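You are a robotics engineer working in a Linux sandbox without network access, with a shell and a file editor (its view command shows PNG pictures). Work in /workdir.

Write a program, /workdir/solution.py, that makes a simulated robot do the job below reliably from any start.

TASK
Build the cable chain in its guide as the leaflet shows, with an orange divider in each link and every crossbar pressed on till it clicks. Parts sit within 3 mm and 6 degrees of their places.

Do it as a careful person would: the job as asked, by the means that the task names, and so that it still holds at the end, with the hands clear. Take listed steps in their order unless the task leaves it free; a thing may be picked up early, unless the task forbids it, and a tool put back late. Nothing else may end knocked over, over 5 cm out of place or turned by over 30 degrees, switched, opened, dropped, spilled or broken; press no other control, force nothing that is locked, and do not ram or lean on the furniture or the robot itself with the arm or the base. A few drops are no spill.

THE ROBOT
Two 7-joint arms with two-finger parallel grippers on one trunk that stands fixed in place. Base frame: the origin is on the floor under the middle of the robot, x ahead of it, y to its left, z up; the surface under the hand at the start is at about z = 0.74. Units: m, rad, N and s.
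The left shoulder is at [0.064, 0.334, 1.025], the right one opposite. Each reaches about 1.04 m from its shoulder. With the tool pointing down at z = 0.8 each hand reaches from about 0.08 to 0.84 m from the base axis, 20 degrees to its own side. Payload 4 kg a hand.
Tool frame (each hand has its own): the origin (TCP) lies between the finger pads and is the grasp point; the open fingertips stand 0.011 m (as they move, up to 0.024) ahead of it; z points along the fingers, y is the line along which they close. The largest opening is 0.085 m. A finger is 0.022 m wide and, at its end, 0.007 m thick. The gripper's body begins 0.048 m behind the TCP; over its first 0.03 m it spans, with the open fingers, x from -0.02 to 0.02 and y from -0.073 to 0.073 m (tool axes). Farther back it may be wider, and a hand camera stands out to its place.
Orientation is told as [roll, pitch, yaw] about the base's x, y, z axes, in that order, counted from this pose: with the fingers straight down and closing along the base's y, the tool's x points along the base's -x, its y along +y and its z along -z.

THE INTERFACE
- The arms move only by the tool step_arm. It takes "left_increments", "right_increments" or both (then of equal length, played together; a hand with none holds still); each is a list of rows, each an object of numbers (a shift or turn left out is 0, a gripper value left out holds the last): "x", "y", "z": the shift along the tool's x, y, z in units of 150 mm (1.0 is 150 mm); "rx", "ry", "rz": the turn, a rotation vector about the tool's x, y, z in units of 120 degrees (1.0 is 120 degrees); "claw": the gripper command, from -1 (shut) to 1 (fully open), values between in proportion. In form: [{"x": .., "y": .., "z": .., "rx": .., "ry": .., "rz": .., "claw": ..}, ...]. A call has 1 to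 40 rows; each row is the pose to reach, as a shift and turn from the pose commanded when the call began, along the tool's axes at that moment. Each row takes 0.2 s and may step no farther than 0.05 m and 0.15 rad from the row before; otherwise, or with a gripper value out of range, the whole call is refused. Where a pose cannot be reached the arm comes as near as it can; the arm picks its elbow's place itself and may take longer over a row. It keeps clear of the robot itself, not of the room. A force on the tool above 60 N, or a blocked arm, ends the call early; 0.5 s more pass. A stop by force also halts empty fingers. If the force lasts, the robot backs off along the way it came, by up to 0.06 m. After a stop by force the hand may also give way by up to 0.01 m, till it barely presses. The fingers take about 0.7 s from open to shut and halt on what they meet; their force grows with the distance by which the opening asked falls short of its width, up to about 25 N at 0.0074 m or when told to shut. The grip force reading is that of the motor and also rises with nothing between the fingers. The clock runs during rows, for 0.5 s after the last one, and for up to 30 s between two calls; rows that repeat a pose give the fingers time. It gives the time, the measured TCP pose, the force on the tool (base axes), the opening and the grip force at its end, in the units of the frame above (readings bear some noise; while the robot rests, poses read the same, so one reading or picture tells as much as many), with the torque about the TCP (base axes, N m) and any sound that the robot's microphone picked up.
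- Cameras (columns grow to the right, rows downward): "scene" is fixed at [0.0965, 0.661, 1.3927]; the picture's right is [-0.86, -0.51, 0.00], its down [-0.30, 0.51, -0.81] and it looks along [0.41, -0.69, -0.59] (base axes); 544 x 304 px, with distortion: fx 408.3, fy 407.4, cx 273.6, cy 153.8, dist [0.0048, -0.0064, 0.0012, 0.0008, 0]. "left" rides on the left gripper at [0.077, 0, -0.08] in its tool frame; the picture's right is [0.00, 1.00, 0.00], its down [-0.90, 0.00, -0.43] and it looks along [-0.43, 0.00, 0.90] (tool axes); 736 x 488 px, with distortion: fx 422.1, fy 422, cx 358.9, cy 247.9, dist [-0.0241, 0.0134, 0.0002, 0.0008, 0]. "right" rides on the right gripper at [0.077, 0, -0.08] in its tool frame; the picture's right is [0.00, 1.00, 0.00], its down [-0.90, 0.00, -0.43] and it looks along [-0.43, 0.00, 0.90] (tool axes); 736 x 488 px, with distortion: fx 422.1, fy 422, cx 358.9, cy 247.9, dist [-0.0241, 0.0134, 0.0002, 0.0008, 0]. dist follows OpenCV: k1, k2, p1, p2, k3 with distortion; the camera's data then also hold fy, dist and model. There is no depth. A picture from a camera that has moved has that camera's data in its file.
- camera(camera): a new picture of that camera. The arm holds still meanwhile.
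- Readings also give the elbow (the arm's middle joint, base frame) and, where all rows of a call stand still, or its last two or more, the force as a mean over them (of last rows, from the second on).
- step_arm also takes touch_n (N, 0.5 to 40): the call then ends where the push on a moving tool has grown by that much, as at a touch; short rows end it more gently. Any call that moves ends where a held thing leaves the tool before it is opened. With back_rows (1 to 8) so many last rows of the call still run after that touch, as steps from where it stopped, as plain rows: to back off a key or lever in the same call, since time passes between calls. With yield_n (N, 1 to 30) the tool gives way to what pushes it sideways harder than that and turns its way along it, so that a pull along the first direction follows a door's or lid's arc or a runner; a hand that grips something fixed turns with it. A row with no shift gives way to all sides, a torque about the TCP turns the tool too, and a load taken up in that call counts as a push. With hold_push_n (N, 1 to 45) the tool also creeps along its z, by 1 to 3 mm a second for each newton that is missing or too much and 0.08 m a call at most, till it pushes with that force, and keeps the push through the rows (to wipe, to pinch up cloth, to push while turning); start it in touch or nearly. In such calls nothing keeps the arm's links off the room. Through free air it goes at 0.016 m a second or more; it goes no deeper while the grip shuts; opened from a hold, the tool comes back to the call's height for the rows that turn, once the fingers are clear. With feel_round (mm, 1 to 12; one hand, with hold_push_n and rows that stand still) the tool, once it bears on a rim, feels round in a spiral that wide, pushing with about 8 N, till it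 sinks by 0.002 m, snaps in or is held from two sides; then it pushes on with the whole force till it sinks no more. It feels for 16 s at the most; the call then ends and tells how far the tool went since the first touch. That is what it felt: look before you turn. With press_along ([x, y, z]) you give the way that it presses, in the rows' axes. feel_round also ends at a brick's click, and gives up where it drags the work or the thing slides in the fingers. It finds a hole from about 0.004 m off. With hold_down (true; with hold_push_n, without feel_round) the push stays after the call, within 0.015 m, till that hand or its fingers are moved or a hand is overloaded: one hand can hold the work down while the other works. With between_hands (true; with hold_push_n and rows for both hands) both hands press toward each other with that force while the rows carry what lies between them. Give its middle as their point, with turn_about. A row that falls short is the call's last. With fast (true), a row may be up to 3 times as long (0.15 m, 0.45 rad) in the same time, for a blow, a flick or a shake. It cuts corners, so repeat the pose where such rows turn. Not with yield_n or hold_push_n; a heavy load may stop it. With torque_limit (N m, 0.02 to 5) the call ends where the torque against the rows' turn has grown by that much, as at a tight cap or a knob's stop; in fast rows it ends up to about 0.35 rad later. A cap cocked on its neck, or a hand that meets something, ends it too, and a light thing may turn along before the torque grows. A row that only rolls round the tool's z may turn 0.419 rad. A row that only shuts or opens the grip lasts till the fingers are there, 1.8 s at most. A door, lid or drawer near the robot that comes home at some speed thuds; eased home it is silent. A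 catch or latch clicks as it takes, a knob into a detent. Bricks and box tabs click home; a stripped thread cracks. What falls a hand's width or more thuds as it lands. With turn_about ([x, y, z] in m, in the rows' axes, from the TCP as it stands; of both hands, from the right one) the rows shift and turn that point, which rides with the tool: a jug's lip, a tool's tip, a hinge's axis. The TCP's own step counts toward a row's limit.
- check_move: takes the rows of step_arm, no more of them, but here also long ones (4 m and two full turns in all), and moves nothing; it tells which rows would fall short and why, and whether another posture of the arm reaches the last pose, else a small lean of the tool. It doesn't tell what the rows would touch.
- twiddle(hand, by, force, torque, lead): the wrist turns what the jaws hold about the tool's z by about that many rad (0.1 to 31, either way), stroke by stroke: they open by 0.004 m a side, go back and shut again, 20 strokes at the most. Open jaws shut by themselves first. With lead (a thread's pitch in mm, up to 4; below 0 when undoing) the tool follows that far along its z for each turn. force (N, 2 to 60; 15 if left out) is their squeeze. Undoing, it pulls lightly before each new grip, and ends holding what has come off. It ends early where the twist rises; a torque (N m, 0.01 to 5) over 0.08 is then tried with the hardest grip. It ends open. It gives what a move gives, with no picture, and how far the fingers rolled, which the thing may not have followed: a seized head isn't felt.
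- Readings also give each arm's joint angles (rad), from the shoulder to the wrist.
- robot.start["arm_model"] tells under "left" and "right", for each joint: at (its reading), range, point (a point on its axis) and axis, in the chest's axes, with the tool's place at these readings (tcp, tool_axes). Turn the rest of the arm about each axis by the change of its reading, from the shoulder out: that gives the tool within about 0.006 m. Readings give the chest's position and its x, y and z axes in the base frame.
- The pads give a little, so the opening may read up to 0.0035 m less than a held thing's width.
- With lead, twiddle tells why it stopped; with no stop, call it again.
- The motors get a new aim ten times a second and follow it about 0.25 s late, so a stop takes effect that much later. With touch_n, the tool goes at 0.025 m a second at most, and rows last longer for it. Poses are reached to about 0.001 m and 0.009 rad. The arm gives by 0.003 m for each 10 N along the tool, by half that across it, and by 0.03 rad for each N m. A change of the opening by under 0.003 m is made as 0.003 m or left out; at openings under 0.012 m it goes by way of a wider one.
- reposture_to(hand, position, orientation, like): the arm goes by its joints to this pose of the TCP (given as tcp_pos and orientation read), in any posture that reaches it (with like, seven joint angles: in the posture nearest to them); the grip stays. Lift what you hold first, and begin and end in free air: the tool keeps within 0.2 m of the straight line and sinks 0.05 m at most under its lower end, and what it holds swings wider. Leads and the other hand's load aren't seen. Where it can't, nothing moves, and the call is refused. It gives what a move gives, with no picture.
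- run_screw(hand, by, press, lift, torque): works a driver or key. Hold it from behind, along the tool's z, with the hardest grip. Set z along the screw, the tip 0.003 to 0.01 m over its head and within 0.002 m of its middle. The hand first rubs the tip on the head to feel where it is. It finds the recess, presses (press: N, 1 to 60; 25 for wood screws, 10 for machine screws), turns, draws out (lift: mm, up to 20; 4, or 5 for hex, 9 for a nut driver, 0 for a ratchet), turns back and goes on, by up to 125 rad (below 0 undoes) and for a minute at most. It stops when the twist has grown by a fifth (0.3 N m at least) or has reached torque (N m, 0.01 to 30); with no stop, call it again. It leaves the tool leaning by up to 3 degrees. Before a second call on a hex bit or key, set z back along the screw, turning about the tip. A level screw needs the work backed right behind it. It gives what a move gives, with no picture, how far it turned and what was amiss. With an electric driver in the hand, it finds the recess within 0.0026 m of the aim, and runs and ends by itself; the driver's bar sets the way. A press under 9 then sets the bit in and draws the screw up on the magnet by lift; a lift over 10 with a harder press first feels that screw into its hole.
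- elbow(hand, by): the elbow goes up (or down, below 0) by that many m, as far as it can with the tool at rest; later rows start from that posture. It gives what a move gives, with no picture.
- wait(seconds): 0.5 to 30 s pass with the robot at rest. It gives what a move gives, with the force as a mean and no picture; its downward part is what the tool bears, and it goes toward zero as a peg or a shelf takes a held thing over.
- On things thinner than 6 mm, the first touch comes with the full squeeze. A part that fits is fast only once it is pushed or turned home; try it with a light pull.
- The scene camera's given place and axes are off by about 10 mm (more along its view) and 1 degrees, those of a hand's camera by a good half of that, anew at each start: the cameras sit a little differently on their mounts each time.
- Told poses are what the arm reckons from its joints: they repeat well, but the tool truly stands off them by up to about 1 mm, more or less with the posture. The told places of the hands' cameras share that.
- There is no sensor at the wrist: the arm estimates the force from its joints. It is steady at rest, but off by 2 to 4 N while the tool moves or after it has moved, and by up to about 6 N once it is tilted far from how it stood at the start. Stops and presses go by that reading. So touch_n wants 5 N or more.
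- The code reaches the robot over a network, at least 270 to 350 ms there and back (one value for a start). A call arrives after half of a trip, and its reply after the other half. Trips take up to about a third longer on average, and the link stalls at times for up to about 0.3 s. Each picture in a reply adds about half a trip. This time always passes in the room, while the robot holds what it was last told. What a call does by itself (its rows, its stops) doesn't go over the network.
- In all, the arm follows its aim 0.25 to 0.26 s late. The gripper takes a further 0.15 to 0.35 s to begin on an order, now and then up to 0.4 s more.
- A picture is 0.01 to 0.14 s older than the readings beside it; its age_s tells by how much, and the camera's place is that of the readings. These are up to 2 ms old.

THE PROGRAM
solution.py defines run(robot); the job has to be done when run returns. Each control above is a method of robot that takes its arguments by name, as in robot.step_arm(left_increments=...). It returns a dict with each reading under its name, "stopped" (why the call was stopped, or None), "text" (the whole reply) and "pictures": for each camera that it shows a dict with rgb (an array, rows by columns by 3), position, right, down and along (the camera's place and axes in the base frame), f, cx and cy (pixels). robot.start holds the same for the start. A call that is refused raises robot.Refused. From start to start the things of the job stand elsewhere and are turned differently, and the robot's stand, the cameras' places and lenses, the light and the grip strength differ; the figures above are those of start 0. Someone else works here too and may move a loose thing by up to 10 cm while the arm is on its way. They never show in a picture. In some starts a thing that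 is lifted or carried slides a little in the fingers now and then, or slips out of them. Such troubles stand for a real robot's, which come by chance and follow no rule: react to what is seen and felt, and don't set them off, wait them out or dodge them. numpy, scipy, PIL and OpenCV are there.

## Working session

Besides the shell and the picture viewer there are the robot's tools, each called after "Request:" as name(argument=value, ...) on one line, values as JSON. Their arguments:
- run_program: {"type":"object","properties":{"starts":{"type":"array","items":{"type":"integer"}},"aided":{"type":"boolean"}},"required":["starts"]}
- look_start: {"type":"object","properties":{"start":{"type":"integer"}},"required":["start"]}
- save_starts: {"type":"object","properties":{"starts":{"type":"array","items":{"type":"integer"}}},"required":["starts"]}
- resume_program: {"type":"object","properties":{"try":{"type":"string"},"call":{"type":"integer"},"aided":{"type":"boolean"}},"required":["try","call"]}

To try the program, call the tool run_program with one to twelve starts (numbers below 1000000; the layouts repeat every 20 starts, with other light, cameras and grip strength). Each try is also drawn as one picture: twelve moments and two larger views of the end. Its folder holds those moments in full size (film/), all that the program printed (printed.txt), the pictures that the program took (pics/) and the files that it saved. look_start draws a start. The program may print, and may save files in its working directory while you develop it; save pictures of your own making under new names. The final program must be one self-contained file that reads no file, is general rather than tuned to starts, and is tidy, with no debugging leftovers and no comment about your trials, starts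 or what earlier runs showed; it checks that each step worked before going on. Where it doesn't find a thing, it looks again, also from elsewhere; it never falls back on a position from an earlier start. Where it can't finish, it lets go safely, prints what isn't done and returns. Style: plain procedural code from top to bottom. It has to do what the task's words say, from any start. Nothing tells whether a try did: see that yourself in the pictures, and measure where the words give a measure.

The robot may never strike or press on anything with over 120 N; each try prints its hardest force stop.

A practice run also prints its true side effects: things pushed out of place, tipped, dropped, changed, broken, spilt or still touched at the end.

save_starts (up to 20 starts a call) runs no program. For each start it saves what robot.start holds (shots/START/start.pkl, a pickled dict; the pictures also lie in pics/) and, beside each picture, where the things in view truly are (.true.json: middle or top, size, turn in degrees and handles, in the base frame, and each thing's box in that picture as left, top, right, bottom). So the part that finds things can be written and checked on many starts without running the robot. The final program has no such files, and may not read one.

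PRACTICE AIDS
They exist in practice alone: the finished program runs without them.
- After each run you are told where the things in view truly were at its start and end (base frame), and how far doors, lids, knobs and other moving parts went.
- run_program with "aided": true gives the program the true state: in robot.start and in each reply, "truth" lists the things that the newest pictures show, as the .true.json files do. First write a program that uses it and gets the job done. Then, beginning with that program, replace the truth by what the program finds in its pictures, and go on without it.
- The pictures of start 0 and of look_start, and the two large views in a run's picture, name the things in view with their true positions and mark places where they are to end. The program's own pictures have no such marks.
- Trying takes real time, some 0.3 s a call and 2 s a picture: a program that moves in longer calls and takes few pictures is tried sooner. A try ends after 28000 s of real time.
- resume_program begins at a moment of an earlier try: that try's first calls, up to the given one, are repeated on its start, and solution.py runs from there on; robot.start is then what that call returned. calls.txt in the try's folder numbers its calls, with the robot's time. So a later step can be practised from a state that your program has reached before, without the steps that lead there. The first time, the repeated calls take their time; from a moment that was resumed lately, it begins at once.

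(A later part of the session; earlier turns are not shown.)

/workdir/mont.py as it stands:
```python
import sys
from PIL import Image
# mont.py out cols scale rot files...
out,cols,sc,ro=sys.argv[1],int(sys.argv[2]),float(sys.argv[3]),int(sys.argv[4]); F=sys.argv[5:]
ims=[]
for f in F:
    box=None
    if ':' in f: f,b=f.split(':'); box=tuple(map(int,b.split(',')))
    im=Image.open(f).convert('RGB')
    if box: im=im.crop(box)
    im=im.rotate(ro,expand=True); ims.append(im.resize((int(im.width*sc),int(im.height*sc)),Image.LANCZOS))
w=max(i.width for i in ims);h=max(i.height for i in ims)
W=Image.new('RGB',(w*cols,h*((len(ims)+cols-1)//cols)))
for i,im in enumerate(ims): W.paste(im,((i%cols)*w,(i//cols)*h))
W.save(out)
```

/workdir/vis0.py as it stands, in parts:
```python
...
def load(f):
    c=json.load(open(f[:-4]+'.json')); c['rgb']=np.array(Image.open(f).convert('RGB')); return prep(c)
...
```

View /workdir/v/a.png

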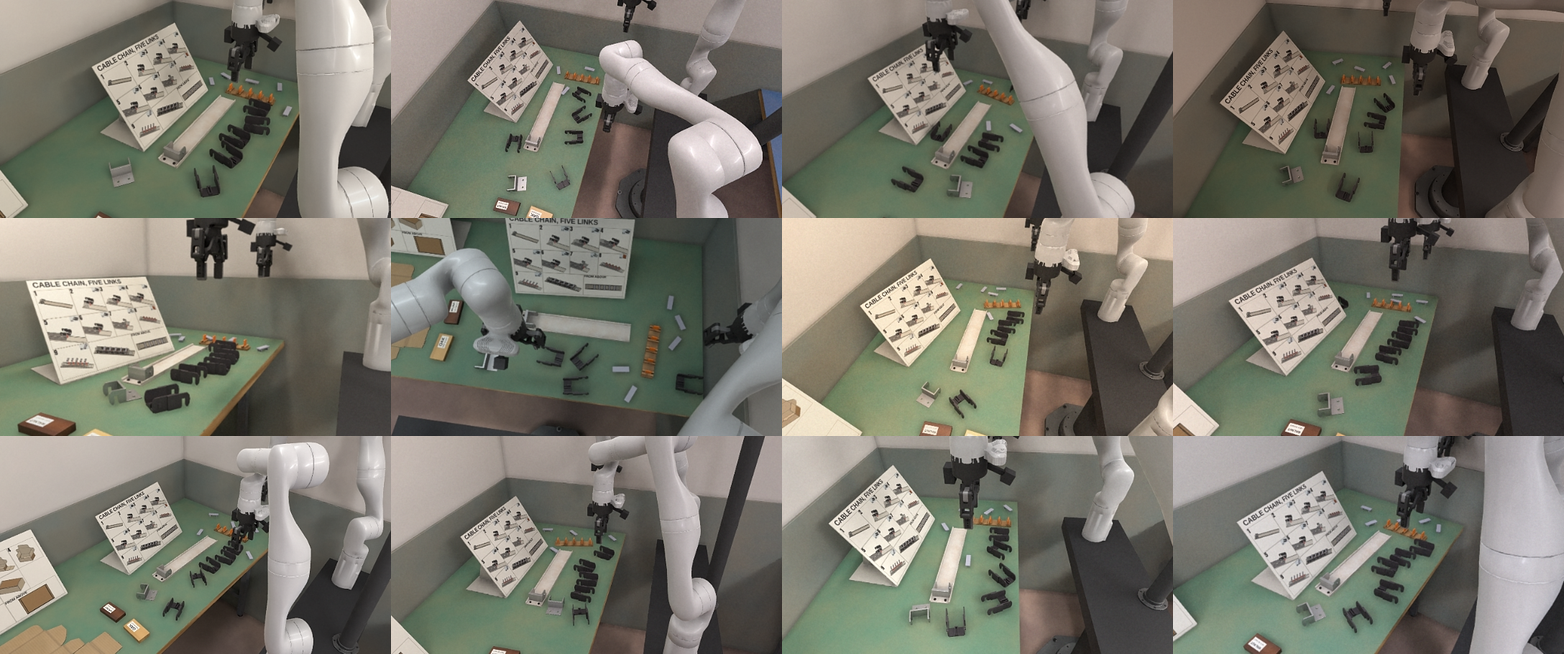

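```bash
cd /workdir; python3 -c "
import pickle,numpy as np
for s in range(20):
    st=pickle.load(open(f'shots/{s}/start.pkl','rb'))
    print(s,np.round(st['left_joint angles'],1).tolist(),np.round(st['right_joint angles'],1).tolist(),np.round(st['right_elbow'],2))
st=pickle.load(open('shots/0/start.pkl','rb'))
print(st.keys()); print(st['arm_model']['right']); print(st['pictures']['left'].keys())
"; python3 mont.py v/a.png 2 1 0 shots/1/pics/000_left.png shots/1/pics/000_right.png
```

```text
0 [0.8, 0.4, -0.1, 1.5, 0.0, 1.2, 2.3] [0.6, 0.4, 1.2, 1.5, -0.3, 1.5, -2.5] [ 0.2  -0.25  1.41]
1 [0.6, 0.4, -0.3, 1.4, 0.1, 1.3, 2.2] [0.6, 0.2, 1.1, 1.6, -0.1, 1.5, -2.6] [ 0.13 -0.3   1.44]
2 [0.7, 0.4, -0.1, 1.6, 0.0, 1.2, 2.3] [0.6, 0.4, 1.1, 1.6, -0.4, 1.4, -2.5] [ 0.22 -0.24  1.4 ]
3 [0.4, 0.7, -0.3, 0.9, 0.2, 1.6, 2.5] [0.9, 0.3, 1.4, 1.6, -0.3, 1.5, -2.6] [ 0.14 -0.25  1.43]
4 [0.4, 0.7, -0.3, 0.8, 0.2, 1.7, 2.5] [0.3, 0.2, 0.9, 1.5, -0.2, 1.5, -2.6] [ 0.16 -0.3   1.43]
5 [0.6, 0.3, -0.2, 1.4, 0.1, 1.4, 2.3] [0.6, 0.5, 1.2, 1.4, -0.4, 1.5, -2.6] [ 0.22 -0.23  1.4 ]
6 [0.4, 0.3, -0.4, 1.5, 0.1, 1.4, 2.3] [0.4, 0.4, 1.0, 1.8, -0.3, 1.2, -2.5] [ 0.2  -0.27  1.42]
7 [0.3, 0.6, -0.4, 0.9, 0.2, 1.7, 2.5] [0.0, 0.5, 0.7, 1.4, -0.3, 1.3, -2.5] [ 0.27 -0.33  1.39]
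8 [0.2, 0.4, -0.5, 1.4, 0.2, 1.3, 2.4] [0.5, 0.4, 1.0, 1.7, -0.3, 1.3, -2.6] [ 0.2  -0.27  1.41]
9 [0.5, 0.7, -0.3, 0.8, 0.2, 1.7, 2.4] [0.6, 0.5, 1.2, 1.5, -0.5, 1.5, -2.6] [ 0.23 -0.21  1.39]
10 [0.7, 0.3, -0.1, 1.5, 0.0, 1.3, 2.4] [0.4, 0.2, 0.9, 1.6, -0.2, 1.5, -2.6] [ 0.15 -0.3   1.43]
11 [0.9, 0.5, 0.1, 1.4, -0.0, 1.3, 2.3] [0.5, 0.4, 1.2, 1.4, -0.4, 1.6, -2.4] [ 0.23 -0.26  1.4 ]
12 [0.6, 0.3, -0.2, 1.5, 0.1, 1.4, 2.3] [0.6, 0.5, 1.3, 1.5, -0.5, 1.5, -2.4] [ 0.23 -0.22  1.39]
13 [0.6, 0.3, -0.3, 1.5, 0.1, 1.4, 2.3] [0.6, 0.4, 1.1, 1.6, -0.4, 1.3, -2.5] [ 0.22 -0.24  1.41]
14 [0.2, 0.4, -0.5, 1.4, 0.2, 1.5, 2.5] [0.6, 0.5, 1.2, 1.5, -0.5, 1.5, -2.5] [ 0.23 -0.22  1.39]
15 [0.8, 0.3, 0.0, 1.4, -0.0, 1.4, 2.4] [-0.7, 0.3, -1.1, 1.5, 0.3, 1.5, 2.8] [ 0.16 -0.43  1.42]
16 [0.6, 0.8, -0.3, 0.5, 0.2, 1.8, 2.4] [-0.0, 0.0, 0.4, 1.8, -0.0, 1.3, -2.7] [ 0.08 -0.34  1.44]
17 [0.3, 0.6, -0.4, 0.9, 0.2, 1.6, 2.5] [0.6, 0.6, 1.1, 1.6, -0.5, 1.4, -2.6] [ 0.25 -0.2   1.38]
18 [0.4, 0.5, -0.3, 1.4, 0.2, 1.3, 2.4] [0.6, 0.5, 1.2, 1.6, -0.4, 1.4, -2.5] [ 0.23 -0.23  1.4 ]
19 [0.7, 0.3, -0.1, 1.6, 0.0, 1.3, 2.4] [-0.6, 0.4, -1.0, 1.6, 0.3, 1.4, 2.7] [ 0.18 -0.42  1.42]
dict_keys(['stopped', 'text', 'time_s', 'left_tcp_pos', 'left_orientation', 'left_contact_force', 'left_torque', 'left_opening', 'left_grip_force', 'left_joint angles', 'left_elbow', 'right_tcp_pos', 'right_orientation', 'right_contact_force', 'right_torque', 'right_opening', 'right_grip_force', 'right_joint angles', 'right_elbow', 'chest position', 'chest axes', 'pictures', 'arm_model'])
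{'at': [0.56584, 0.38083, 1.15803, 1.51774, -0.34907, 1.46939, -2.54085], 'range': [[-3.05433, 3.05433], [-2.19911, 2.19911], [-3.05433, 3.05433], [0.03491, 2.53073], [-3.05433, 3.05433], [-2.04204, 2.04204], [-3.05433, 3.05433]], 'point': [[0.06, -0.33, -0.1284], [0.0629, -0.3345, 0.0], [0.1323, -0.298, 0.1953], [0.2015, -0.251, 0.3884], [0.3759, -0.3631, 0.3655], [0.4629, -0.4225, 0.3549], [0.4632, -0.4225, 0.1875]], 'axis': [[0.0, 0.0, 1.0], [-0.5361, 0.8441, 0.0], [-0.3138, -0.1993, -0.9283], [0.5027, 0.7945, -0.3405], [-0.821, 0.5622, 0.0997], [0.565, 0.8251, -0.0002], [-0.0011, 0.001, 1.0]], 'slides': [False, False, False, False, False, False, False], 'tcp': [0.4634, -0.4227, 0.0454], 'tool_axes': [[-1.0, -0.0003, -0.0011], [-0.0003, 1.0, -0.001], [0.0011, -0.001, -1.0]]}
dict_keys(['position', 'right', 'down', 'along', 'f', 'cx', 'cy', 'fy', 'dist', 'model', 'age_s', 'rgb'])
```

View /workdir/v/a.png

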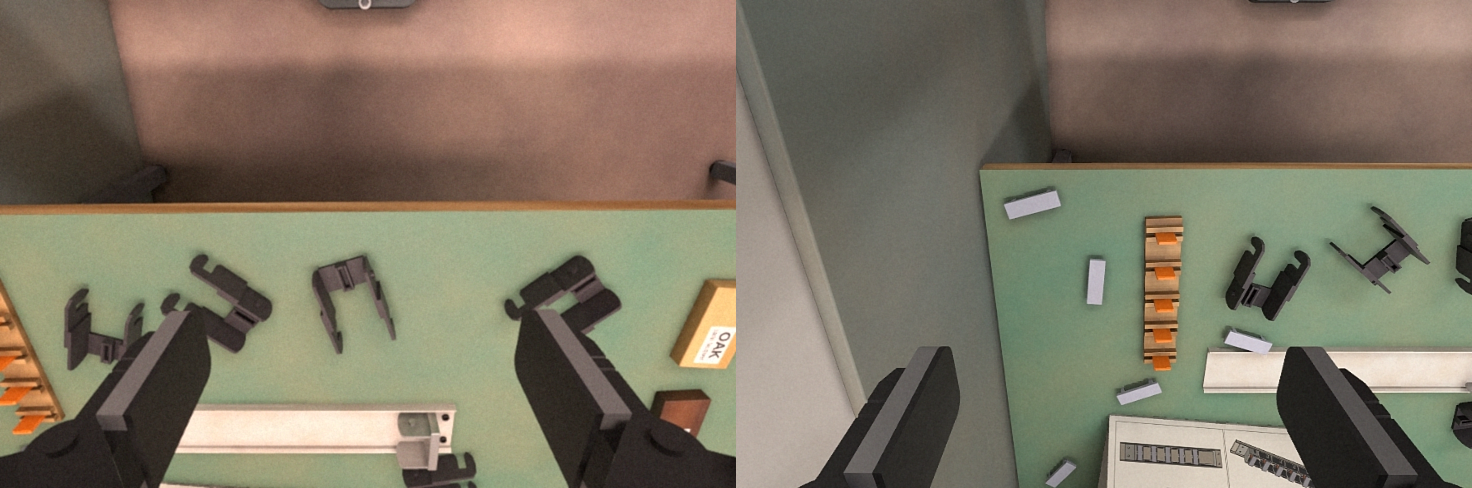

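```bash
mkdir -p /workdir/src && cd /workdir/src && cat > a_geom.py <<'EOF'
"""Builds the cable chain: five links, the end bracket, five dividers, five crossbars.

Poses are 4x4 matrices. Shapes are written in millimetres, all else is in metres.
"""
import cv2
import numpy as np
from scipy.spatial import ConvexHull, cKDTree
from scipy.spatial.transform import Rotation

inv = np.linalg.inv
norm = np.linalg.norm
HANDS = ("left", "right")
TABLE = 0.740
WIDEST = 0.085
TOOL_DOWN = np.diag([-1.0, 1.0, -1.0, 1.0])


# ---------------------------------------------------------------- poses

def frame(shift=(0, 0, 0), turn=(0, 0, 0)):
    T = np.eye(4)
    T[:3, :3] = cv2.Rodrigues(np.array(turn, float))[0]
    T[:3, 3] = shift
    return T


def flat(x, y, z, yaw):
    return frame((x, y, z), (0, 0, yaw))


def tool_at(x, y, z, yaw=0.0, lean=0.0):
    """Tool pose; yaw is where the camera looks, lean swings the fingers that way."""
    return flat(x, y, z, yaw) @ frame(turn=(0, -lean, 0)) @ TOOL_DOWN


def raised(T, by):
    return frame((0, 0, by)) @ T


def at_height(T, z):
    return raised(T, z - T[2, 3])


def turn_of(R):
    return Rotation.from_matrix(R[:3, :3]).as_rotvec()


def yaw_of(T):
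    return np.arctan2(T[1, 0], T[0, 0])


def wrap(angle):
    return (angle + np.pi) % (2 * np.pi) - np.pi


def place(T, points):
    return points @ T[:3, :3].T + T[:3, 3]


def apart(A, B):
    """Distance and angle between two poses."""
    return norm(A[:3, 3] - B[:3, 3]), norm(turn_of(A[:3, :3].T @ B[:3, :3]))


def between(A, B, step, turn):
    """Poses from A (left out) to B in steps no longer than given."""
    distance, angle = apart(A, B)
    count = max(1, int(np.ceil(max(distance / step, angle / turn))))
    w = turn_of(A[:3, :3].T @ B[:3, :3])
    poses = []
    for s in np.arange(1, count + 1) / count:
        T = A @ frame(turn=w * s)
        T[:3, 3] = A[:3, 3] + (B[:3, 3] - A[:3, 3]) * s
        poses.append(T)
    return poses
EOF
cat > d_arm.py <<'EOF'


# ---------------------------------------------------------------- arm model

def read_arm(start, hand):
    model = start["arm_model"][hand]
    chest = np.eye(4)
    chest[:3, :3] = np.array(start["chest axes"]).T
    chest[:3, 3] = start["chest position"]
    tool = np.eye(4)
    tool[:3, :3] = Rotation.from_matrix(np.array(model["tool_axes"]).T).as_matrix()
    tool[:3, 3] = model["tcp"]
    axes = np.array(model["axis"]) @ chest[:3, :3].T
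    return {"at": np.array(model["at"]), "range": np.array(model["range"]),
            "axes": axes / norm(axes, axis=1)[:, None],
            "points": place(chest, np.array(model["point"])), "tool": chest @ tool}


def forward(arm, joints):
    """Tool pose, Jacobian and joint places for the given joint angles."""
    R, t = np.eye(3), np.zeros(3)
    axes, points = np.empty((7, 3)), np.empty((7, 3))
    for i, angle in enumerate(joints - arm["at"]):
        axes[i] = R @ arm["axes"][i]
        points[i] = R @ arm["points"][i] + t
        R = R @ cv2.Rodrigues(arm["axes"][i] * angle)[0]
        t = points[i] - R @ arm["points"][i]
    T = np.eye(4)
    T[:3] = R @ arm["tool"][:3]
    T[:3, 3] += t
    return T, np.vstack([np.cross(axes, T[:3, 3] - points).T, axes.T]), points


def solve_joints(arm, joints, goal):
    """Nearest joint angles that put the tool at a close-by goal, or None."""
    for _ in range(6):
        T, J, _ = forward(arm, joints)
        error = np.r_[goal[:3, 3] - T[:3, 3], cv2.Rodrigues(goal[:3, :3] @ T[:3, :3].T)[0].ravel()]
        if norm(error) < 5e-4:
            return joints
        joints = joints + J.T @ np.linalg.solve(J @ J.T + 1e-6 * np.eye(6), error)
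    return None


def swivelled(arm, joints, by):
    """The posture with the same tool pose and the elbow swung so far round the shoulder-wrist line."""
    goal, _, points = forward(arm, joints)
    line = (points[5] - points[1]) / norm(points[5] - points[1])
    count = int(abs(by) / 0.04) + 1
    for _ in range(count):
        _, J, points = forward(arm, joints)
        free = np.linalg.svd(J)[2][-1]
        side = np.cross(line, points[3] - points[1])
        rate = (forward(arm, joints + 1e-3 * free)[2][3] - points[3]) @ side / (side @ side) / 1e-3
        joints = solve_joints(arm, joints + free * by / count / rate, goal)
        if joints is None:
            return None
    return joints
EOF
cd /workdir; cat > t1.py <<'EOF'
exec(open('src/a_geom.py').read()+open('src/d_arm.py').read())
import pickle,time
np.set_printoptions(precision=2,suppress=True,linewidth=200)
st=pickle.load(open('shots/0/start.pkl','rb'))
for h,home in (('left',tool_at(0.36,0.34,1.08)),('right',tool_at(0.36,-0.31,1.08))):
    arm=read_arm(st,h); q=arm['at']; T,J,P=forward(arm,q); print(P[3],st[h+'_elbow'],P[5],P[1])
    t=time.time();n=0
    for G in between(T,home,0.04,0.14): q=solve_joints(arm,q,G);n+=1
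    print((time.time()-t)/n)
    for b in np.arange(-1.2,1.3,0.3):
        k=swivelled(arm,q,b); print(h,round(b,1),k,forward(arm,k)[2][3])
    for yaw in np.arange(1,7)*np.pi/4:
        for G in between(forward(arm,q)[0],tool_at(*home[:3,3],yaw),0.04,0.14): q=solve_joints(arm,q,G)
        print('yaw',round(yaw,1),q,forward(arm,q)[2][3])
EOF
python3 t1.py
```

```text
[0.19 0.2  1.41] [0.188, 0.205, 1.406] [ 0.38 -0.02  1.3 ] [0.06 0.33 1.02]
0.0004103660583496094
left -1.2 [ 2.03 -0.83  1.01  1.8   0.7   1.81  2.13] [0.2  0.6  1.31]
left -0.9 [ 1.88 -0.66  1.13  1.8   0.59  1.65  2.35] [0.15 0.57 1.36]
left -0.6 [ 1.72 -0.47  1.22  1.8   0.44  1.52  2.58] [0.1  0.51 1.4 ]
left -0.3 [ 1.52 -0.27  1.27  1.8   0.26  1.43  2.84] [0.06 0.44 1.43]
left 0.0 [ 0.23 -0.03  0.26  1.78  0.01  1.39  3.17] [0.05 0.34 1.45]
left 0.3 [-6.55 -0.02 -6.51  1.77 -0.    1.39  3.19] [0.05 0.33 1.45]
left 0.6 [-8.05 -0.23 -7.69  1.75 -0.23  1.44  3.54] [0.07 0.23 1.43]
left 0.9 [-5.09  0.66 -4.18  1.8  -0.56  1.7   4.08] [0.17 0.09 1.35]
left 1.2 [-5.26  0.85 -4.05  1.8  -0.67  1.88  4.32] [0.24 0.06 1.3 ]
yaw 0.8 [ 0.21 -0.03  0.24  1.78  0.01  1.39  2.39] [0.05 0.34 1.45]
yaw 1.6 [ 0.2  -0.03  0.23  1.78  0.01  1.39  1.6 ] [0.05 0.34 1.45]
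yaw 2.4 [ 0.18 -0.03  0.21  1.78  0.01  1.39  0.82] [0.05 0.34 1.45]
yaw 3.1 [ 0.16 -0.03  0.2   1.78  0.01  1.39  0.03] [0.05 0.34 1.45]
yaw 3.9 [ 0.15 -0.03  0.18  1.78  0.01  1.39 -0.75] [0.05 0.34 1.45]
yaw 4.7 [ 0.13 -0.03  0.17  1.78  0.    1.39 -1.54] [0.05 0.34 1.45]
[ 0.2  -0.25  1.41] [0.2019, -0.2509, 1.4131] [ 0.46 -0.42  1.38] [ 0.06 -0.33  1.02]
0.00040024518966674805Traceback (most recent call last):
  File "/workdir/t1.py", line 11, in <module>
    k=swivelled(arm,q,b); print(h,round(b,1),k,forward(arm,k)[2][3])
                                               ~~~~~~~^^^^^^^
  File "<string>", line 98, in forward
TypeError: unsupported operand type(s) for -: 'NoneType' and 'float'
```

```bash
cd /workdir; cat >> src/a_geom.py <<'EOF'


def heading(T):
    """Yaw of a tool pose, told by its closing axis."""
    return np.arctan2(-T[0, 1], T[1, 1])


def swing(A, B, long_way=False):
    """Tool poses from A (left out) to B that turn about the vertical the short or the long way round."""
    yaw = wrap(heading(B) - heading(A))
    if long_way:
        yaw -= np.copysign(2 * np.pi, yaw)
    rest = turn_of((flat(0, 0, 0, yaw) @ A)[:3, :3].T @ B[:3, :3])
    shift = B[:3, 3] - A[:3, 3]
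    count = int(max(norm(shift) / 0.04, (abs(yaw) + norm(rest)) / 0.14)) + 1
    poses = []
    for s in np.arange(1, count + 1) / count:
        T = flat(0, 0, 0, yaw * s) @ A @ frame(turn=rest * s)
        T[:3, 3] = A[:3, 3] + shift * s
        poses.append(T)
    return poses
EOF
cat > t1.py <<'EOF'
exec(open('src/a_geom.py').read()+open('src/d_arm.py').read())
import pickle,time
np.set_printoptions(precision=2,suppress=True,linewidth=200)
st=pickle.load(open('shots/0/start.pkl','rb'))
d=np.radians
V={'left':[(0.50,0.30,270),(0.56,0.10,270),(0.50,0.08,180),(0.54,-0.02,90),(0.52,0.05,0),(0.54,0.2,60)],'right':[(0.56,-0.30,270),(0.56,-0.24,90),(0.62,-0.30,0),(0.42,-0.30,0)]}
for h,home in (('left',tool_at(0.42,0.38,1.10,2.6)),('right',tool_at(0.40,-0.30,1.10,2.6))):
    arm=read_arm(st,h); q=arm['at']; T,J,P=forward(arm,q)
    for G in swing(T,home): q=solve_joints(arm,q,G)
    print(h,q,forward(arm,q)[2][3])
    if h=='left': q=solve_joints(arm,np.array([0.7,0.3,0.9,1.65,-0.2,1.45,0.8]),home); print(q)
    for b in np.arange(-0.6,0.7,0.15):
        k=swivelled(arm,q,b)
        if k is not None: print(h,round(b,2),k,forward(arm,k)[2][3])
    if h=='right': q=swivelled(arm,q,-0.2)
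    for x,y,a in V[h]:
        for G in swing(forward(arm,q)[0],tool_at(x,y,1.08,d(a))): q=solve_joints(arm,q,G)
        print('view',x,y,a,q,forward(arm,q)[2][3])
EOF
python3 t1.py
```

```text
left [ 0.38  0.12  0.61  1.57 -0.07  1.47  0.77] [0.11 0.32 1.44]
[ 0.67  0.15  0.96  1.58 -0.13  1.48  0.84]
left -0.6 [-1.06  0.31 -1.23  1.53  0.29  1.51  0.36] [0.11 0.44 1.43]
left -0.45 [-0.91  0.22 -0.97  1.53  0.19  1.48  0.48] [0.11 0.4  1.44]
left -0.3 [-0.54  0.15 -0.47  1.54  0.07  1.47  0.61] [0.11 0.37 1.44]
left -0.15 [ 0.16  0.12  0.35  1.56 -0.04  1.47  0.73] [0.11 0.33 1.44]
left 0.0 [ 0.67  0.15  0.96  1.58 -0.13  1.48  0.84] [0.12 0.29 1.44]
left 0.15 [ 0.9   0.23  1.32  1.58 -0.23  1.5   0.97] [0.13 0.26 1.43]
left 0.3 [ 0.97  0.32  1.51  1.58 -0.32  1.54  1.09] [0.15 0.22 1.42]
left 0.45 [ 0.98  0.41  1.64  1.58 -0.41  1.59  1.2 ] [0.17 0.19 1.41]
left 0.6 [ 0.96  0.5   1.74  1.58 -0.5   1.64  1.31] [0.19 0.17 1.39]
view 0.5 0.3 270 [ 0.86  0.55  1.37  1.4  -0.54  1.61 -1.11] [0.22 0.17 1.38]
view 0.56 0.1 270 [ 0.91  0.78  1.26  0.95 -0.76  1.81 -1.55] [0.25 0.1  1.32]
view 0.5 0.08 180 [ 1.02  0.58  0.98  1.15 -0.47  1.63 -0.15] [0.19 0.13 1.37]
view 0.54 -0.02 90 [ 0.81  0.76  0.59  0.67 -0.4   1.78  1.12] [0.27 0.12 1.33]
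view 0.52 0.05 0 [ 0.69  0.56  0.3   0.99 -0.16  1.61  2.7 ] [0.24 0.19 1.38]
view 0.54 0.2 60 [ 0.58  0.47  0.56  1.18 -0.24  1.55  2.02] [0.23 0.23 1.4 ]
right [ 0.69  0.06  0.66  1.63 -0.04  1.46 -0.57] [ 0.09 -0.32  1.44]
right -0.6 [ 1.31  0.43  1.78  1.64 -0.42  1.59 -0.06] [ 0.12 -0.16  1.41]
right -0.45 [ 1.34  0.33  1.7   1.64 -0.33  1.54 -0.17] [ 0.1  -0.19  1.42]
right -0.3 [ 1.35  0.24  1.59  1.64 -0.24  1.5  -0.29] [ 0.09 -0.23  1.43]
right -0.15 [ 1.3   0.14  1.41  1.64 -0.14  1.48 -0.42] [ 0.09 -0.27  1.44]
right 0.0 [ 0.69  0.06  0.66  1.63 -0.04  1.46 -0.57] [ 0.09 -0.32  1.44]
right 0.15 [-0.52  0.11 -0.67  1.6   0.07  1.46 -0.7 ] [ 0.09 -0.36  1.44]
right 0.3 [-0.89  0.2  -1.18  1.59  0.19  1.48 -0.84] [ 0.1  -0.4   1.44]
right 0.45 [-0.99  0.3  -1.39  1.59  0.29  1.5  -0.96] [ 0.12 -0.43  1.43]
right 0.6 [-1.    0.39 -1.53  1.59  0.39  1.54 -1.08] [ 0.13 -0.47  1.42]
view 0.56 -0.3 270 [ 0.46  0.51  0.74  1.17 -0.33  1.58  1.77] [ 0.25 -0.24  1.39]
view 0.56 -0.24 90 [ 0.8   0.77  1.46  1.15 -0.79  1.8  -1.17] [ 0.27 -0.13  1.32]
view 0.62 -0.3 0 [ 0.53  0.94  1.62  0.9  -1.08  1.99 -2.65] [ 0.36 -0.17  1.27]
view 0.42 -0.3 0 [ 1.07  0.79  2.    1.65 -0.73  1.82 -2.28] [ 0.22 -0.07  1.32]
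```

```bash
cd /workdir; cat > t1.py <<'EOF'
exec(open('src/a_geom.py').read()+open('src/d_arm.py').read())
import pickle,time
np.set_printoptions(precision=2,suppress=True,linewidth=200)
st=pickle.load(open('shots/0/start.pkl','rb'))
d=np.radians
V={'left':[(0.50,0.30,270),(0.56,0.10,270),(0.54,-0.02,90),(0.52,0.05,0),(0.54,0.2,90),(0.4,0.4,150)],'right':[(0.42,-0.30,0),(0.62,-0.30,0),(0.56,-0.26,90),(0.56,-0.30,270),(0.38,-0.3,150)]}
for h,home,q in (('left',tool_at(0.50,0.32,1.10,2.6),[0,0.35,0,1.3,0,1.5,0.5]),('right',tool_at(0.50,-0.30,1.10,2.6),[0,0.35,0,1.3,0,1.5,-0.5])):
    arm=read_arm(st,h); q=solve_joints(arm,np.array(q),home)
    print(h,q,forward(arm,q)[2][3])
    for b in np.arange(-0.9,1,0.3):
        k=swivelled(arm,q,b)
        if k is not None: print(h,round(b,2),k,forward(arm,k)[2][3])
    if h=='right': q=swivelled(arm,q,-0.1)
    for x,y,a in V[h]:
        for G in swing(forward(arm,q)[0],tool_at(x,y,1.08,d(a))): q=solve_joints(arm,q,G)
        print('view',x,y,a,q,forward(arm,q)[2][3])
EOF
python3 t1.py
```

```text
left [ 0.01  0.3  -0.01  1.32  0.    1.52  0.52] [0.19 0.33 1.43]
left -0.9 [-0.7   0.67 -1.46  1.29  0.67  1.72 -0.07] [0.25 0.5  1.36]
left -0.6 [-0.64  0.52 -1.14  1.29  0.47  1.61  0.11] [0.22 0.46 1.39]
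left -0.3 [-0.43  0.38 -0.69  1.3   0.24  1.54  0.31] [0.2  0.4  1.42]
left -0.0 [ 0.01  0.3  -0.01  1.32  0.    1.52  0.52] [0.19 0.33 1.43]
left 0.3 [ 0.49  0.34  0.71  1.34 -0.22  1.54  0.73] [0.19 0.27 1.42]
left 0.6 [ 0.75  0.46  1.2   1.35 -0.43  1.61  0.93] [0.21 0.21 1.4 ]
left 0.9 [ 0.83  0.61  1.52  1.35 -0.62  1.73  1.12] [0.24 0.16 1.36]
view 0.5 0.3 270 [ 0.3   0.31  0.34  1.38 -0.1   1.46 -1.54] [0.19 0.3  1.42]
view 0.56 0.1 270 [ 0.55  0.6   0.27  0.93 -0.15  1.63 -1.91] [0.27 0.21 1.37]
view 0.54 -0.02 90 [ 0.52  0.77 -0.35  0.64  0.24  1.76  0.84] [0.31 0.19 1.33]
view 0.52 0.05 0 [ 0.24  0.65 -0.69  0.96  0.4   1.65  2.35] [0.3  0.28 1.36]
view 0.54 0.2 90 [ 0.06  0.48 -0.36  1.16  0.16  1.54  1.19] [0.25 0.32 1.4 ]
view 0.4 0.4 150 [-0.28  0.09 -0.08  1.65  0.01  1.4   0.72] [0.1  0.35 1.44]
right [ 0.06  0.31 -0.01  1.32  0.    1.52 -0.61] [ 0.19 -0.33  1.43]
right -0.9 [ 0.87  0.62  1.52  1.35 -0.62  1.73 -0.01] [ 0.23 -0.15  1.36]
right -0.6 [ 0.79  0.46  1.2   1.34 -0.43  1.61 -0.19] [ 0.2 -0.2  1.4]
right -0.3 [ 0.54  0.34  0.71  1.33 -0.22  1.54 -0.4 ] [ 0.19 -0.26  1.42]
right -0.0 [ 0.06  0.31 -0.01  1.32  0.    1.52 -0.61] [ 0.19 -0.33  1.43]
right 0.3 [-0.38  0.38 -0.68  1.3   0.24  1.54 -0.82] [ 0.2  -0.39  1.42]
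right 0.6 [-0.59  0.52 -1.14  1.29  0.46  1.61 -1.02] [ 0.22 -0.45  1.39]
right 0.9 [-0.65  0.67 -1.45  1.29  0.67  1.72 -1.2 ] [ 0.26 -0.49  1.36]
view 0.42 -0.3 0 [ 0.59  0.12  0.59  1.63 -0.07  1.41 -3.13] [ 0.11 -0.3   1.44]
view 0.62 -0.3 0 [ 0.3   0.66  0.59  0.88 -0.35  1.68 -2.99] [ 0.31 -0.26  1.36]
view 0.56 -0.26 90 [ 0.28  0.47  0.26  1.14 -0.12  1.54 -1.62] [ 0.25 -0.28  1.4 ]
view 0.56 -0.3 270 [-0.16  0.49 -0.39  1.14  0.18  1.54  1.38] [ 0.25 -0.37  1.4 ]
view 0.38 -0.3 150 [-0.02  0.03 -0.12  1.72  0.    1.39 -0.62] [ 0.07 -0.34  1.45]
```

```bash
cd /workdir; cat > src/e_move.py <<'EOF'


# ---------------------------------------------------------------- moving

class Trouble(Exception):
    """A step did not go as planned."""


def reading(cell, hand, name):
    return cell["reply"][f"{hand}_{name}"]


def joints_of(cell, hand):
    return np.array(reading(cell, hand, "joint angles"))


def measured(cell, hand):
    T = np.eye(4)
    T[:3, :3] = Rotation.from_euler("xyz", reading(cell, hand, "orientation")).as_matrix()
    T[:3, 3] = reading(cell, hand, "tcp_pos")
    return T @ TOOL_DOWN


def send(cell, hand, poses, opening=None, **options):
    """Plays the poses as rows and keeps track of the pose that the arm is left aiming at."""
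    begin = cell["aim"][hand]
    rows = []
    for T in poses:
        local = inv(begin) @ T
        values = np.r_[local[:3, 3] / 0.15, turn_of(local) / np.radians(120)]
        rows.append(dict(zip(("x", "y", "z", "rx", "ry", "rz"), values.tolist())))
        if opening is not None:
            rows[-1]["claw"] = 2 * opening / WIDEST - 1
    cell["reply"] = cell["robot"].step_arm(**{f"{hand}_increments": rows}, **options)
    now, aim = measured(cell, hand), poses[-1].copy()
    if cell["reply"]["stopped"]:
        line = aim[:3, 3] - begin[:3, 3]
        share = (now[:3, 3] - begin[:3, 3]) @ line / max(line @ line, 1e-12)
        aim[:3, 3] = begin[:3, 3] + line * np.clip(share, 0, 1)
    distance, angle = apart(aim, now)
    cell["aim"][hand] = now if distance > 0.004 or angle > 0.03 else aim
    return cell["reply"]["stopped"]


def travel(cell, hand, poses, opening=None):
    """Follows poses through free air."""
    for first in range(0, len(poses), 18):
        piece = poses[first:first + 18]
        if first + 18 >= len(poses):
            piece = piece + piece[-1:]
        stopped = send(cell, hand, piece, opening)
        if stopped:
            raise Trouble(f"the {hand} arm was stopped: {stopped}")
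    if apart(measured(cell, hand), poses[-1])[0] > 0.006:
        raise Trouble(f"the {hand} arm fell short")


def set_posture(cell, hand, goal, joints):
    orientation = Rotation.from_matrix((goal @ TOOL_DOWN)[:3, :3]).as_euler("xyz")
    cell["reply"] = cell["robot"].reposture_to(hand=hand, position=goal[:3, 3].tolist(),
                                               orientation=orientation.tolist(), like=joints.tolist())
    cell["aim"][hand] = measured(cell, hand) if cell["reply"]["stopped"] else goal
EOF
cat > x_survey.py <<'EOF'

import pickle
HOME={'left':tool_at(0.50,0.32,1.10,2.6),'right':tool_at(0.50,-0.30,1.10,2.6)}
PARK={'left':tool_at(0.42,0.42,1.10,2.6),'right':tool_at(0.38,-0.30,1.10,2.6)}
SEED={'left':[0,0.3,0,1.3,0,1.5,0.5],'right':[0.3,0.32,0.35,1.33,-0.1,1.53,-0.5]}
V={'left':[(0.54,0.28,270),(0.56,0.08,270),(0.54,-0.02,90),(0.52,0.05,10),(0.54,0.18,90)],'right':[(0.42,-0.30,25),(0.62,-0.30,25),(0.58,-0.26,90),(0.60,-0.30,270)]}
def run(robot):
    cell={'robot':robot,'reply':robot.start,'aim':{}}
    for h in HANDS: cell['aim'][h]=measured(cell,h)
    arms={h:read_arm(robot.start,h) for h in HANDS}
    out=[];dev=[]
    def shot(h):
        r=robot.camera(camera=h); p=r['pictures'][h]
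        out.append(dict(hand=h,pic=p,tool=measured(cell,h),aim=cell['aim'][h],opening=reading(cell,h,'opening'),truth=r.get('truth')))
        dev.append((measured(cell,h)-cell['aim'][h])[:3,3]*1000)
    def go(h,G):
        for lw in (False,True):
            P=swing(cell['aim'][h],G,lw); q=joints_of(cell,h); ok=True
            for T in P:
                q=solve_joints(arms[h],q,T)
                if q is None or abs(q[6])>3.0: ok=False;break
            if ok or lw: break
        travel(cell,h,P)
    for h in ('right','left'):
        T=cell['aim'][h].copy(); T[:3,3]=HOME[h][:3,3]-[0,0.1*(h=='left'),0]
        travel(cell,h,swing(cell['aim'][h],T))
        set_posture(cell,h,HOME[h],solve_joints(arms[h],np.array(SEED[h]),HOME[h]))
        if h=='right': go(h,PARK[h])
    for h in HANDS:
        if h=='right': set_posture(cell,h,HOME[h],solve_joints(arms[h],np.array(SEED[h]),HOME[h]))
        shot(h)
        for x,y,a in V[h]:
            go(h,tool_at(x,y,1.08,np.radians(a))); shot(h)
        go(h,PARK[h])
    pickle.dump(out,open('survey.pkl','wb'))
    dev=np.array(dev); print(cell['reply']['time_s'],dev[:6].mean(0).round(1),dev[6:].mean(0).round(1),dev.std(0).round(1))
EOF
cat src/a_geom.py src/d_arm.py src/e_move.py x_survey.py > solution.py
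```

```text
(no output)
```

Request:
run_program(starts=[1,17], aided=true)

```text
start 1: the program ran to its end; ended at 71 s after 30 calls; force stops 0; side effects: none; picture: runs/008_start1/film.png
truly, at the start (base frame, m): chain link middle [0.527, 0.176, 0.757], turned 133.0 degrees; divider middle [0.506, -0.388, 0.763], turned -88.0 degrees; chain link middle [0.784, 0.081, 0.757], turned -79.0 degrees; divider middle [0.548, -0.387, 0.763], turned -88.0 degrees; chain link middle [0.526, -0.151, 0.757], turned 50.0 degrees; divider middle [0.59, -0.385, 0.763], turned -88.0 degrees; chain link middle [0.527, -0.021, 0.757], turned -163.0 degrees; divider middle [0.632, -0.384, 0.763], turned -88.0 degrees; chain link middle [0.561, -0.271, 0.757], turned -18.0 degrees; divider middle [0.674, -0.382, 0.763], turned -88.0 degrees; end bracket middle [0.698, 0.247, 0.757], turned -160.0 degrees; crossbar middle [0.567, -0.462, 0.747], turned 86.0 degrees; crossbar middle [0.473, -0.529, 0.747], turned -165.0 degrees; crossbar middle [0.737, -0.406, 0.747], turned -157.0 degrees; crossbar middle [0.653, -0.275, 0.748], turned -18.0 degrees; crossbar middle [0.9, -0.516, 0.747], turned 54.0 degrees
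truly, at the end (base frame, m): chain link middle [0.527, 0.176, 0.757], turned 133.0 degrees; chain link middle [0.784, 0.081, 0.757], turned -79.0 degrees; chain link middle [0.526, -0.151, 0.757], turned 50.0 degrees; chain link middle [0.527, -0.021, 0.757], turned -163.0 degrees; chain link middle [0.561, -0.271, 0.757], turned -18.0 degrees; end bracket middle [0.698, 0.247, 0.757], turned -160.0 degrees; crossbar middle [0.567, -0.462, 0.747], turned 86.0 degrees; crossbar middle [0.473, -0.529, 0.747], turned -165.0 degrees; crossbar middle [0.737, -0.406, 0.747], turned -157.0 degrees; crossbar middle [0.653, -0.275, 0.748], turned -18.0 degrees; brown mailer right front ear middle [0.512, 0.52, 0.741], turned to -0.0 degrees (shut 90.0, open 0.0); oak sample middle [0.558, 0.34, 0.748], turned -4.0 degrees; brown mailer right inner wall middle [0.598, 0.444, 0.741], turned to 0.0 degrees (shut 90.0, open 0.0); brown mailer right wall top middle [0.598, 0.477, 0.741], turned to 0.0 degrees (shut 90.0, open 0.0); brown mailer right outer wall middle [0.598, 0.511, 0.741], turned to -0.0 degrees (shut 90.0, open 0.0); divider rest middle [0.59, -0.385, 0.748], turned -88.0 degrees
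truly, parts that move: brown mailer right front ear turns from 90 (shut) to 0 (open) degrees: -0 at the start, -0 to -0 on the way, -0 at the end; brown mailer right inner wall turns from 90 (shut) to 0 (open) degrees: 0 at the start, 0 to 0 on the way, 0 at the end; brown mailer right wall top turns from 90 (shut) to 0 (open) degrees: 0 at the start, 0 to 0 on the way, 0 at the end; brown mailer right outer wall turns from 90 (shut) to 0 (open) degrees: -0 at the start, -0 to -0 on the way, -0 at the end
70.5 [ 0.  -0.1  0. ] [-0.3  0.3  0.1] [0.4 0.3 0.2]

start 17: the program ran to its end; ended at 71 s after 30 calls; force stops 0; side effects: none; picture: runs/008_start17/film.png
truly, at the start (base frame, m): chain link middle [0.599, 0.192, 0.757], turned -152.0 degrees; divider middle [0.563, -0.294, 0.763], turned -88.0 degrees; chain link middle [0.561, 0.071, 0.757], turned 1.0 degrees; divider middle [0.605, -0.293, 0.763], turned -88.0 degrees; chain link middle [0.542, -0.028, 0.757], turned 177.0 degrees; divider middle [0.647, -0.291, 0.763], turned -88.0 degrees; chain link middle [0.528, -0.124, 0.757], turned 5.0 degrees; divider middle [0.689, -0.29, 0.763], turned -88.0 degrees; chain link middle [0.904, -0.227, 0.757], turned 153.0 degrees; divider middle [0.731, -0.289, 0.763], turned -88.0 degrees; end bracket middle [0.664, 0.337, 0.757], turned -150.0 degrees; crossbar middle [0.511, -0.381, 0.747], turned 93.0 degrees; crossbar middle [0.64, -0.347, 0.747], turned -101.0 degrees; crossbar middle [0.648, -0.412, 0.747], turned 99.0 degrees; crossbar middle [0.492, -0.209, 0.747], turned -122.0 degrees; crossbar middle [0.796, -0.363, 0.747], turned -160.0 degrees
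truly, at the end (base frame, m): chain link middle [0.599, 0.192, 0.757], turned -152.0 degrees; chain link middle [0.561, 0.071, 0.757], turned 1.0 degrees; chain link middle [0.542, -0.028, 0.757], turned 177.0 degrees; chain link middle [0.528, -0.124, 0.757], turned 5.0 degrees; chain link middle [0.904, -0.227, 0.757], turned 153.0 degrees; end bracket middle [0.664, 0.337, 0.757], turned -150.0 degrees; crossbar middle [0.64, -0.347, 0.747], turned -101.0 degrees; crossbar middle [0.648, -0.412, 0.747], turned 99.0 degrees; crossbar middle [0.492, -0.209, 0.747], turned -122.0 degrees; crossbar middle [0.796, -0.363, 0.747], turned -160.0 degrees; oak sample middle [0.558, 0.44, 0.748], turned -4.0 degrees; brown mailer right inner wall middle [0.598, 0.544, 0.741], turned to 0.0 degrees (shut 90.0, open 0.0); brown mailer right front ear middle [0.512, 0.62, 0.741], turned to -0.0 degrees (shut 90.0, open 0.0); brown mailer right wall top middle [0.598, 0.577, 0.741], turned to 0.0 degrees (shut 90.0, open 0.0); brown mailer right outer wall middle [0.598, 0.611, 0.741], turned to -0.0 degrees (shut 90.0, open 0.0); divider rest middle [0.647, -0.291, 0.748], turned -88.0 degrees
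truly, parts that move: brown mailer right inner wall turns from 90 (shut) to 0 (open) degrees: 0 at the start, 0 to 0 on the way, 0 at the end; brown mailer right front ear turns from 90 (shut) to 0 (open) degrees: -0 at the start, -0 to -0 on the way, -0 at the end; brown mailer right wall top turns from 90 (shut) to 0 (open) degrees: 0 at the start, 0 to 0 on the way, 0 at the end; brown mailer right outer wall turns from 90 (shut) to 0 (open) degrees: -0 at the start, -0 to -0 on the way, -0 at the end
70.8 [ 0.  -0.   0.1] [ 0.1 -0.2 -0.2] [0.2 0.2 0.3]
```

```bash
cd /workdir; ls runs/008_start1 runs/008_start1/pics | head -40; python3 - <<'EOF'
import pickle
for s in (1,17):
    S=pickle.load(open(f'runs/008_start{s}/survey.pkl','rb'))
    T={}
    for v in S:
        for t in v['truth']: T[t['name']]=t
    for n,t in T.items():
        if n not in('chain link','divider','crossbar','end bracket') and 'mailer' not in n: print(s,n,t['centre'],t['size'],t['yaw'],t['tilt'])
EOF
python3 mont.py v/a.png 4 0.53 180 $(ls runs/008_start17/pics/*.png | grep -v 000_)
```

```text
runs/008_start1:
calls.txt
film
film.png
pics
printed.txt
solution.py
survey.pkl

runs/008_start1/pics:
000_left.json
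000_left.png
000_right.json
000_right.png
000_scene.json
000_scene.png
008_left.json
008_left.png
010_left.json
010_left.png
013_left.json
013_left.png
017_left.json
017_left.png
020_left.json
020_left.png
022_left.json
022_left.png
026_right.json
026_right.png
029_right.json
029_right.png
031_right.json
031_right.png
034_right.json
034_right.png
038_right.json
038_right.png
1 divider rest [0.59, -0.385, 0.748] [0.04, 0.2, 0.016] -88.0 0
1 oak sample [0.558, 0.34, 0.748] [0.095, 0.05, 0.017] -4.0 0
1 chain leaflet [0.902, -0.245, 0.873] [0.42, 0.193, 0.265] -96.0 0
17 oak sample [0.558, 0.44, 0.748] [0.095, 0.05, 0.017] -4.0 0
17 divider rest [0.647, -0.291, 0.748] [0.04, 0.2, 0.016] -88.0 0
```

View /workdir/v/a.png

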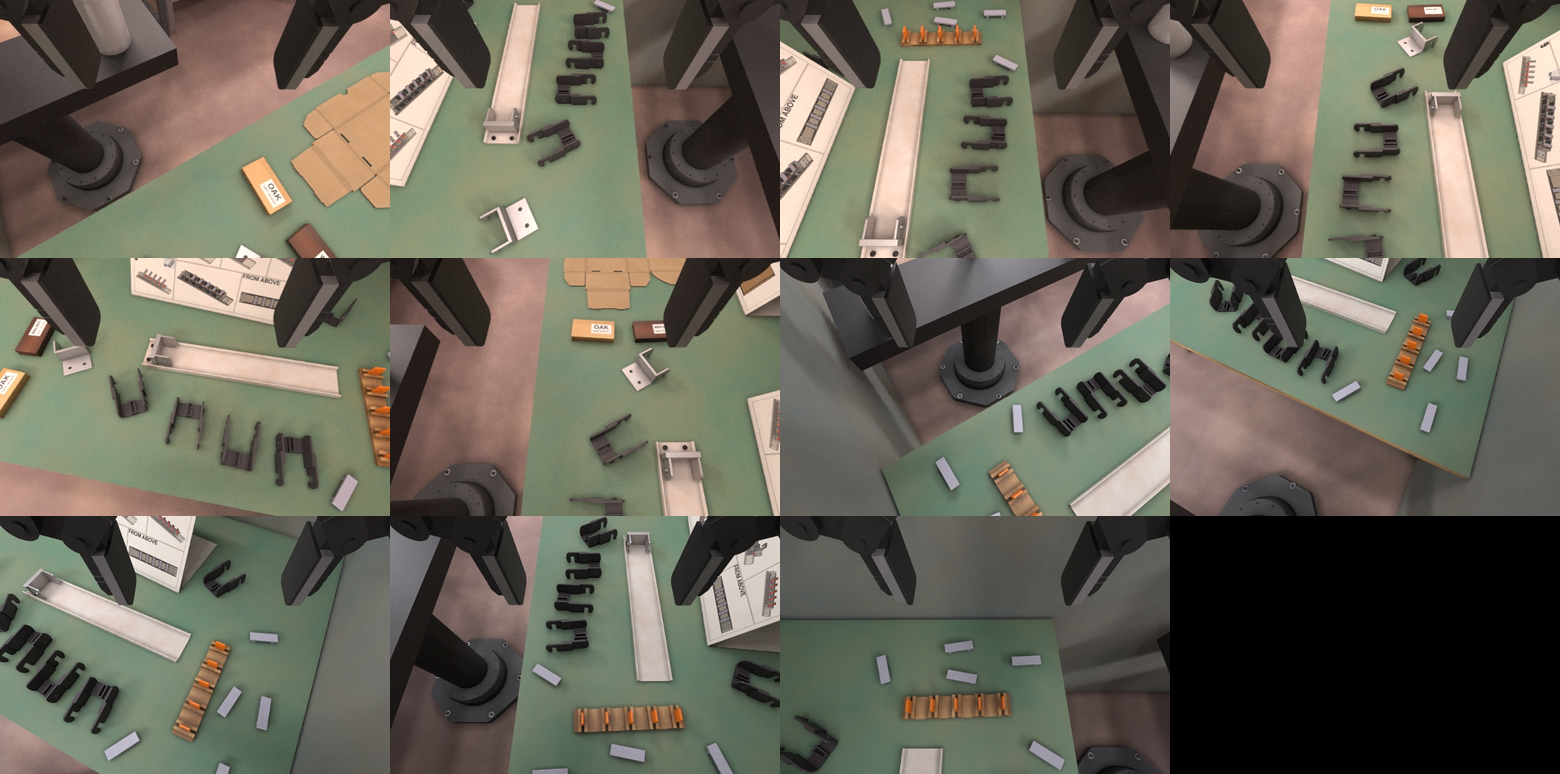

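```bash
cd /workdir; python3 - <<'EOF'
s=open('x_survey.py').read()
s=s.replace("V={'left':[(0.54,0.28,270),(0.56,0.08,270),(0.54,-0.02,90),(0.52,0.05,10),(0.54,0.18,90)],'right':[(0.42,-0.30,25),(0.62,-0.30,25),(0.58,-0.26,90),(0.60,-0.30,270)]}",
"V={'left':[(0.54,0.28,270,0),(0.56,0.08,270,0),(0.54,-0.02,90,0),(0.46,0.02,5,0),(0.60,0.0,0,28),(0.54,0.18,70,0)],'right':[(0.42,-0.30,25,0),(0.62,-0.30,25,0),(0.58,-0.26,90,0),(0.60,-0.30,270,0)]}")
s=s.replace("        shot(h)\n        for x,y,a in V[h]:\n            go(h,tool_at(x,y,1.08,np.radians(a))); shot(h)","        if h=='right': shot(h)\n        for x,y,a,l in V[h]:\n            go(h,tool_at(x,y,1.08,np.radians(a),np.radians(l))); shot(h)")
open('x_survey.py','w').write(s)
EOF
cat src/a_geom.py src/d_arm.py src/e_move.py x_survey.py > solution.py
```

```text
(no output)
```

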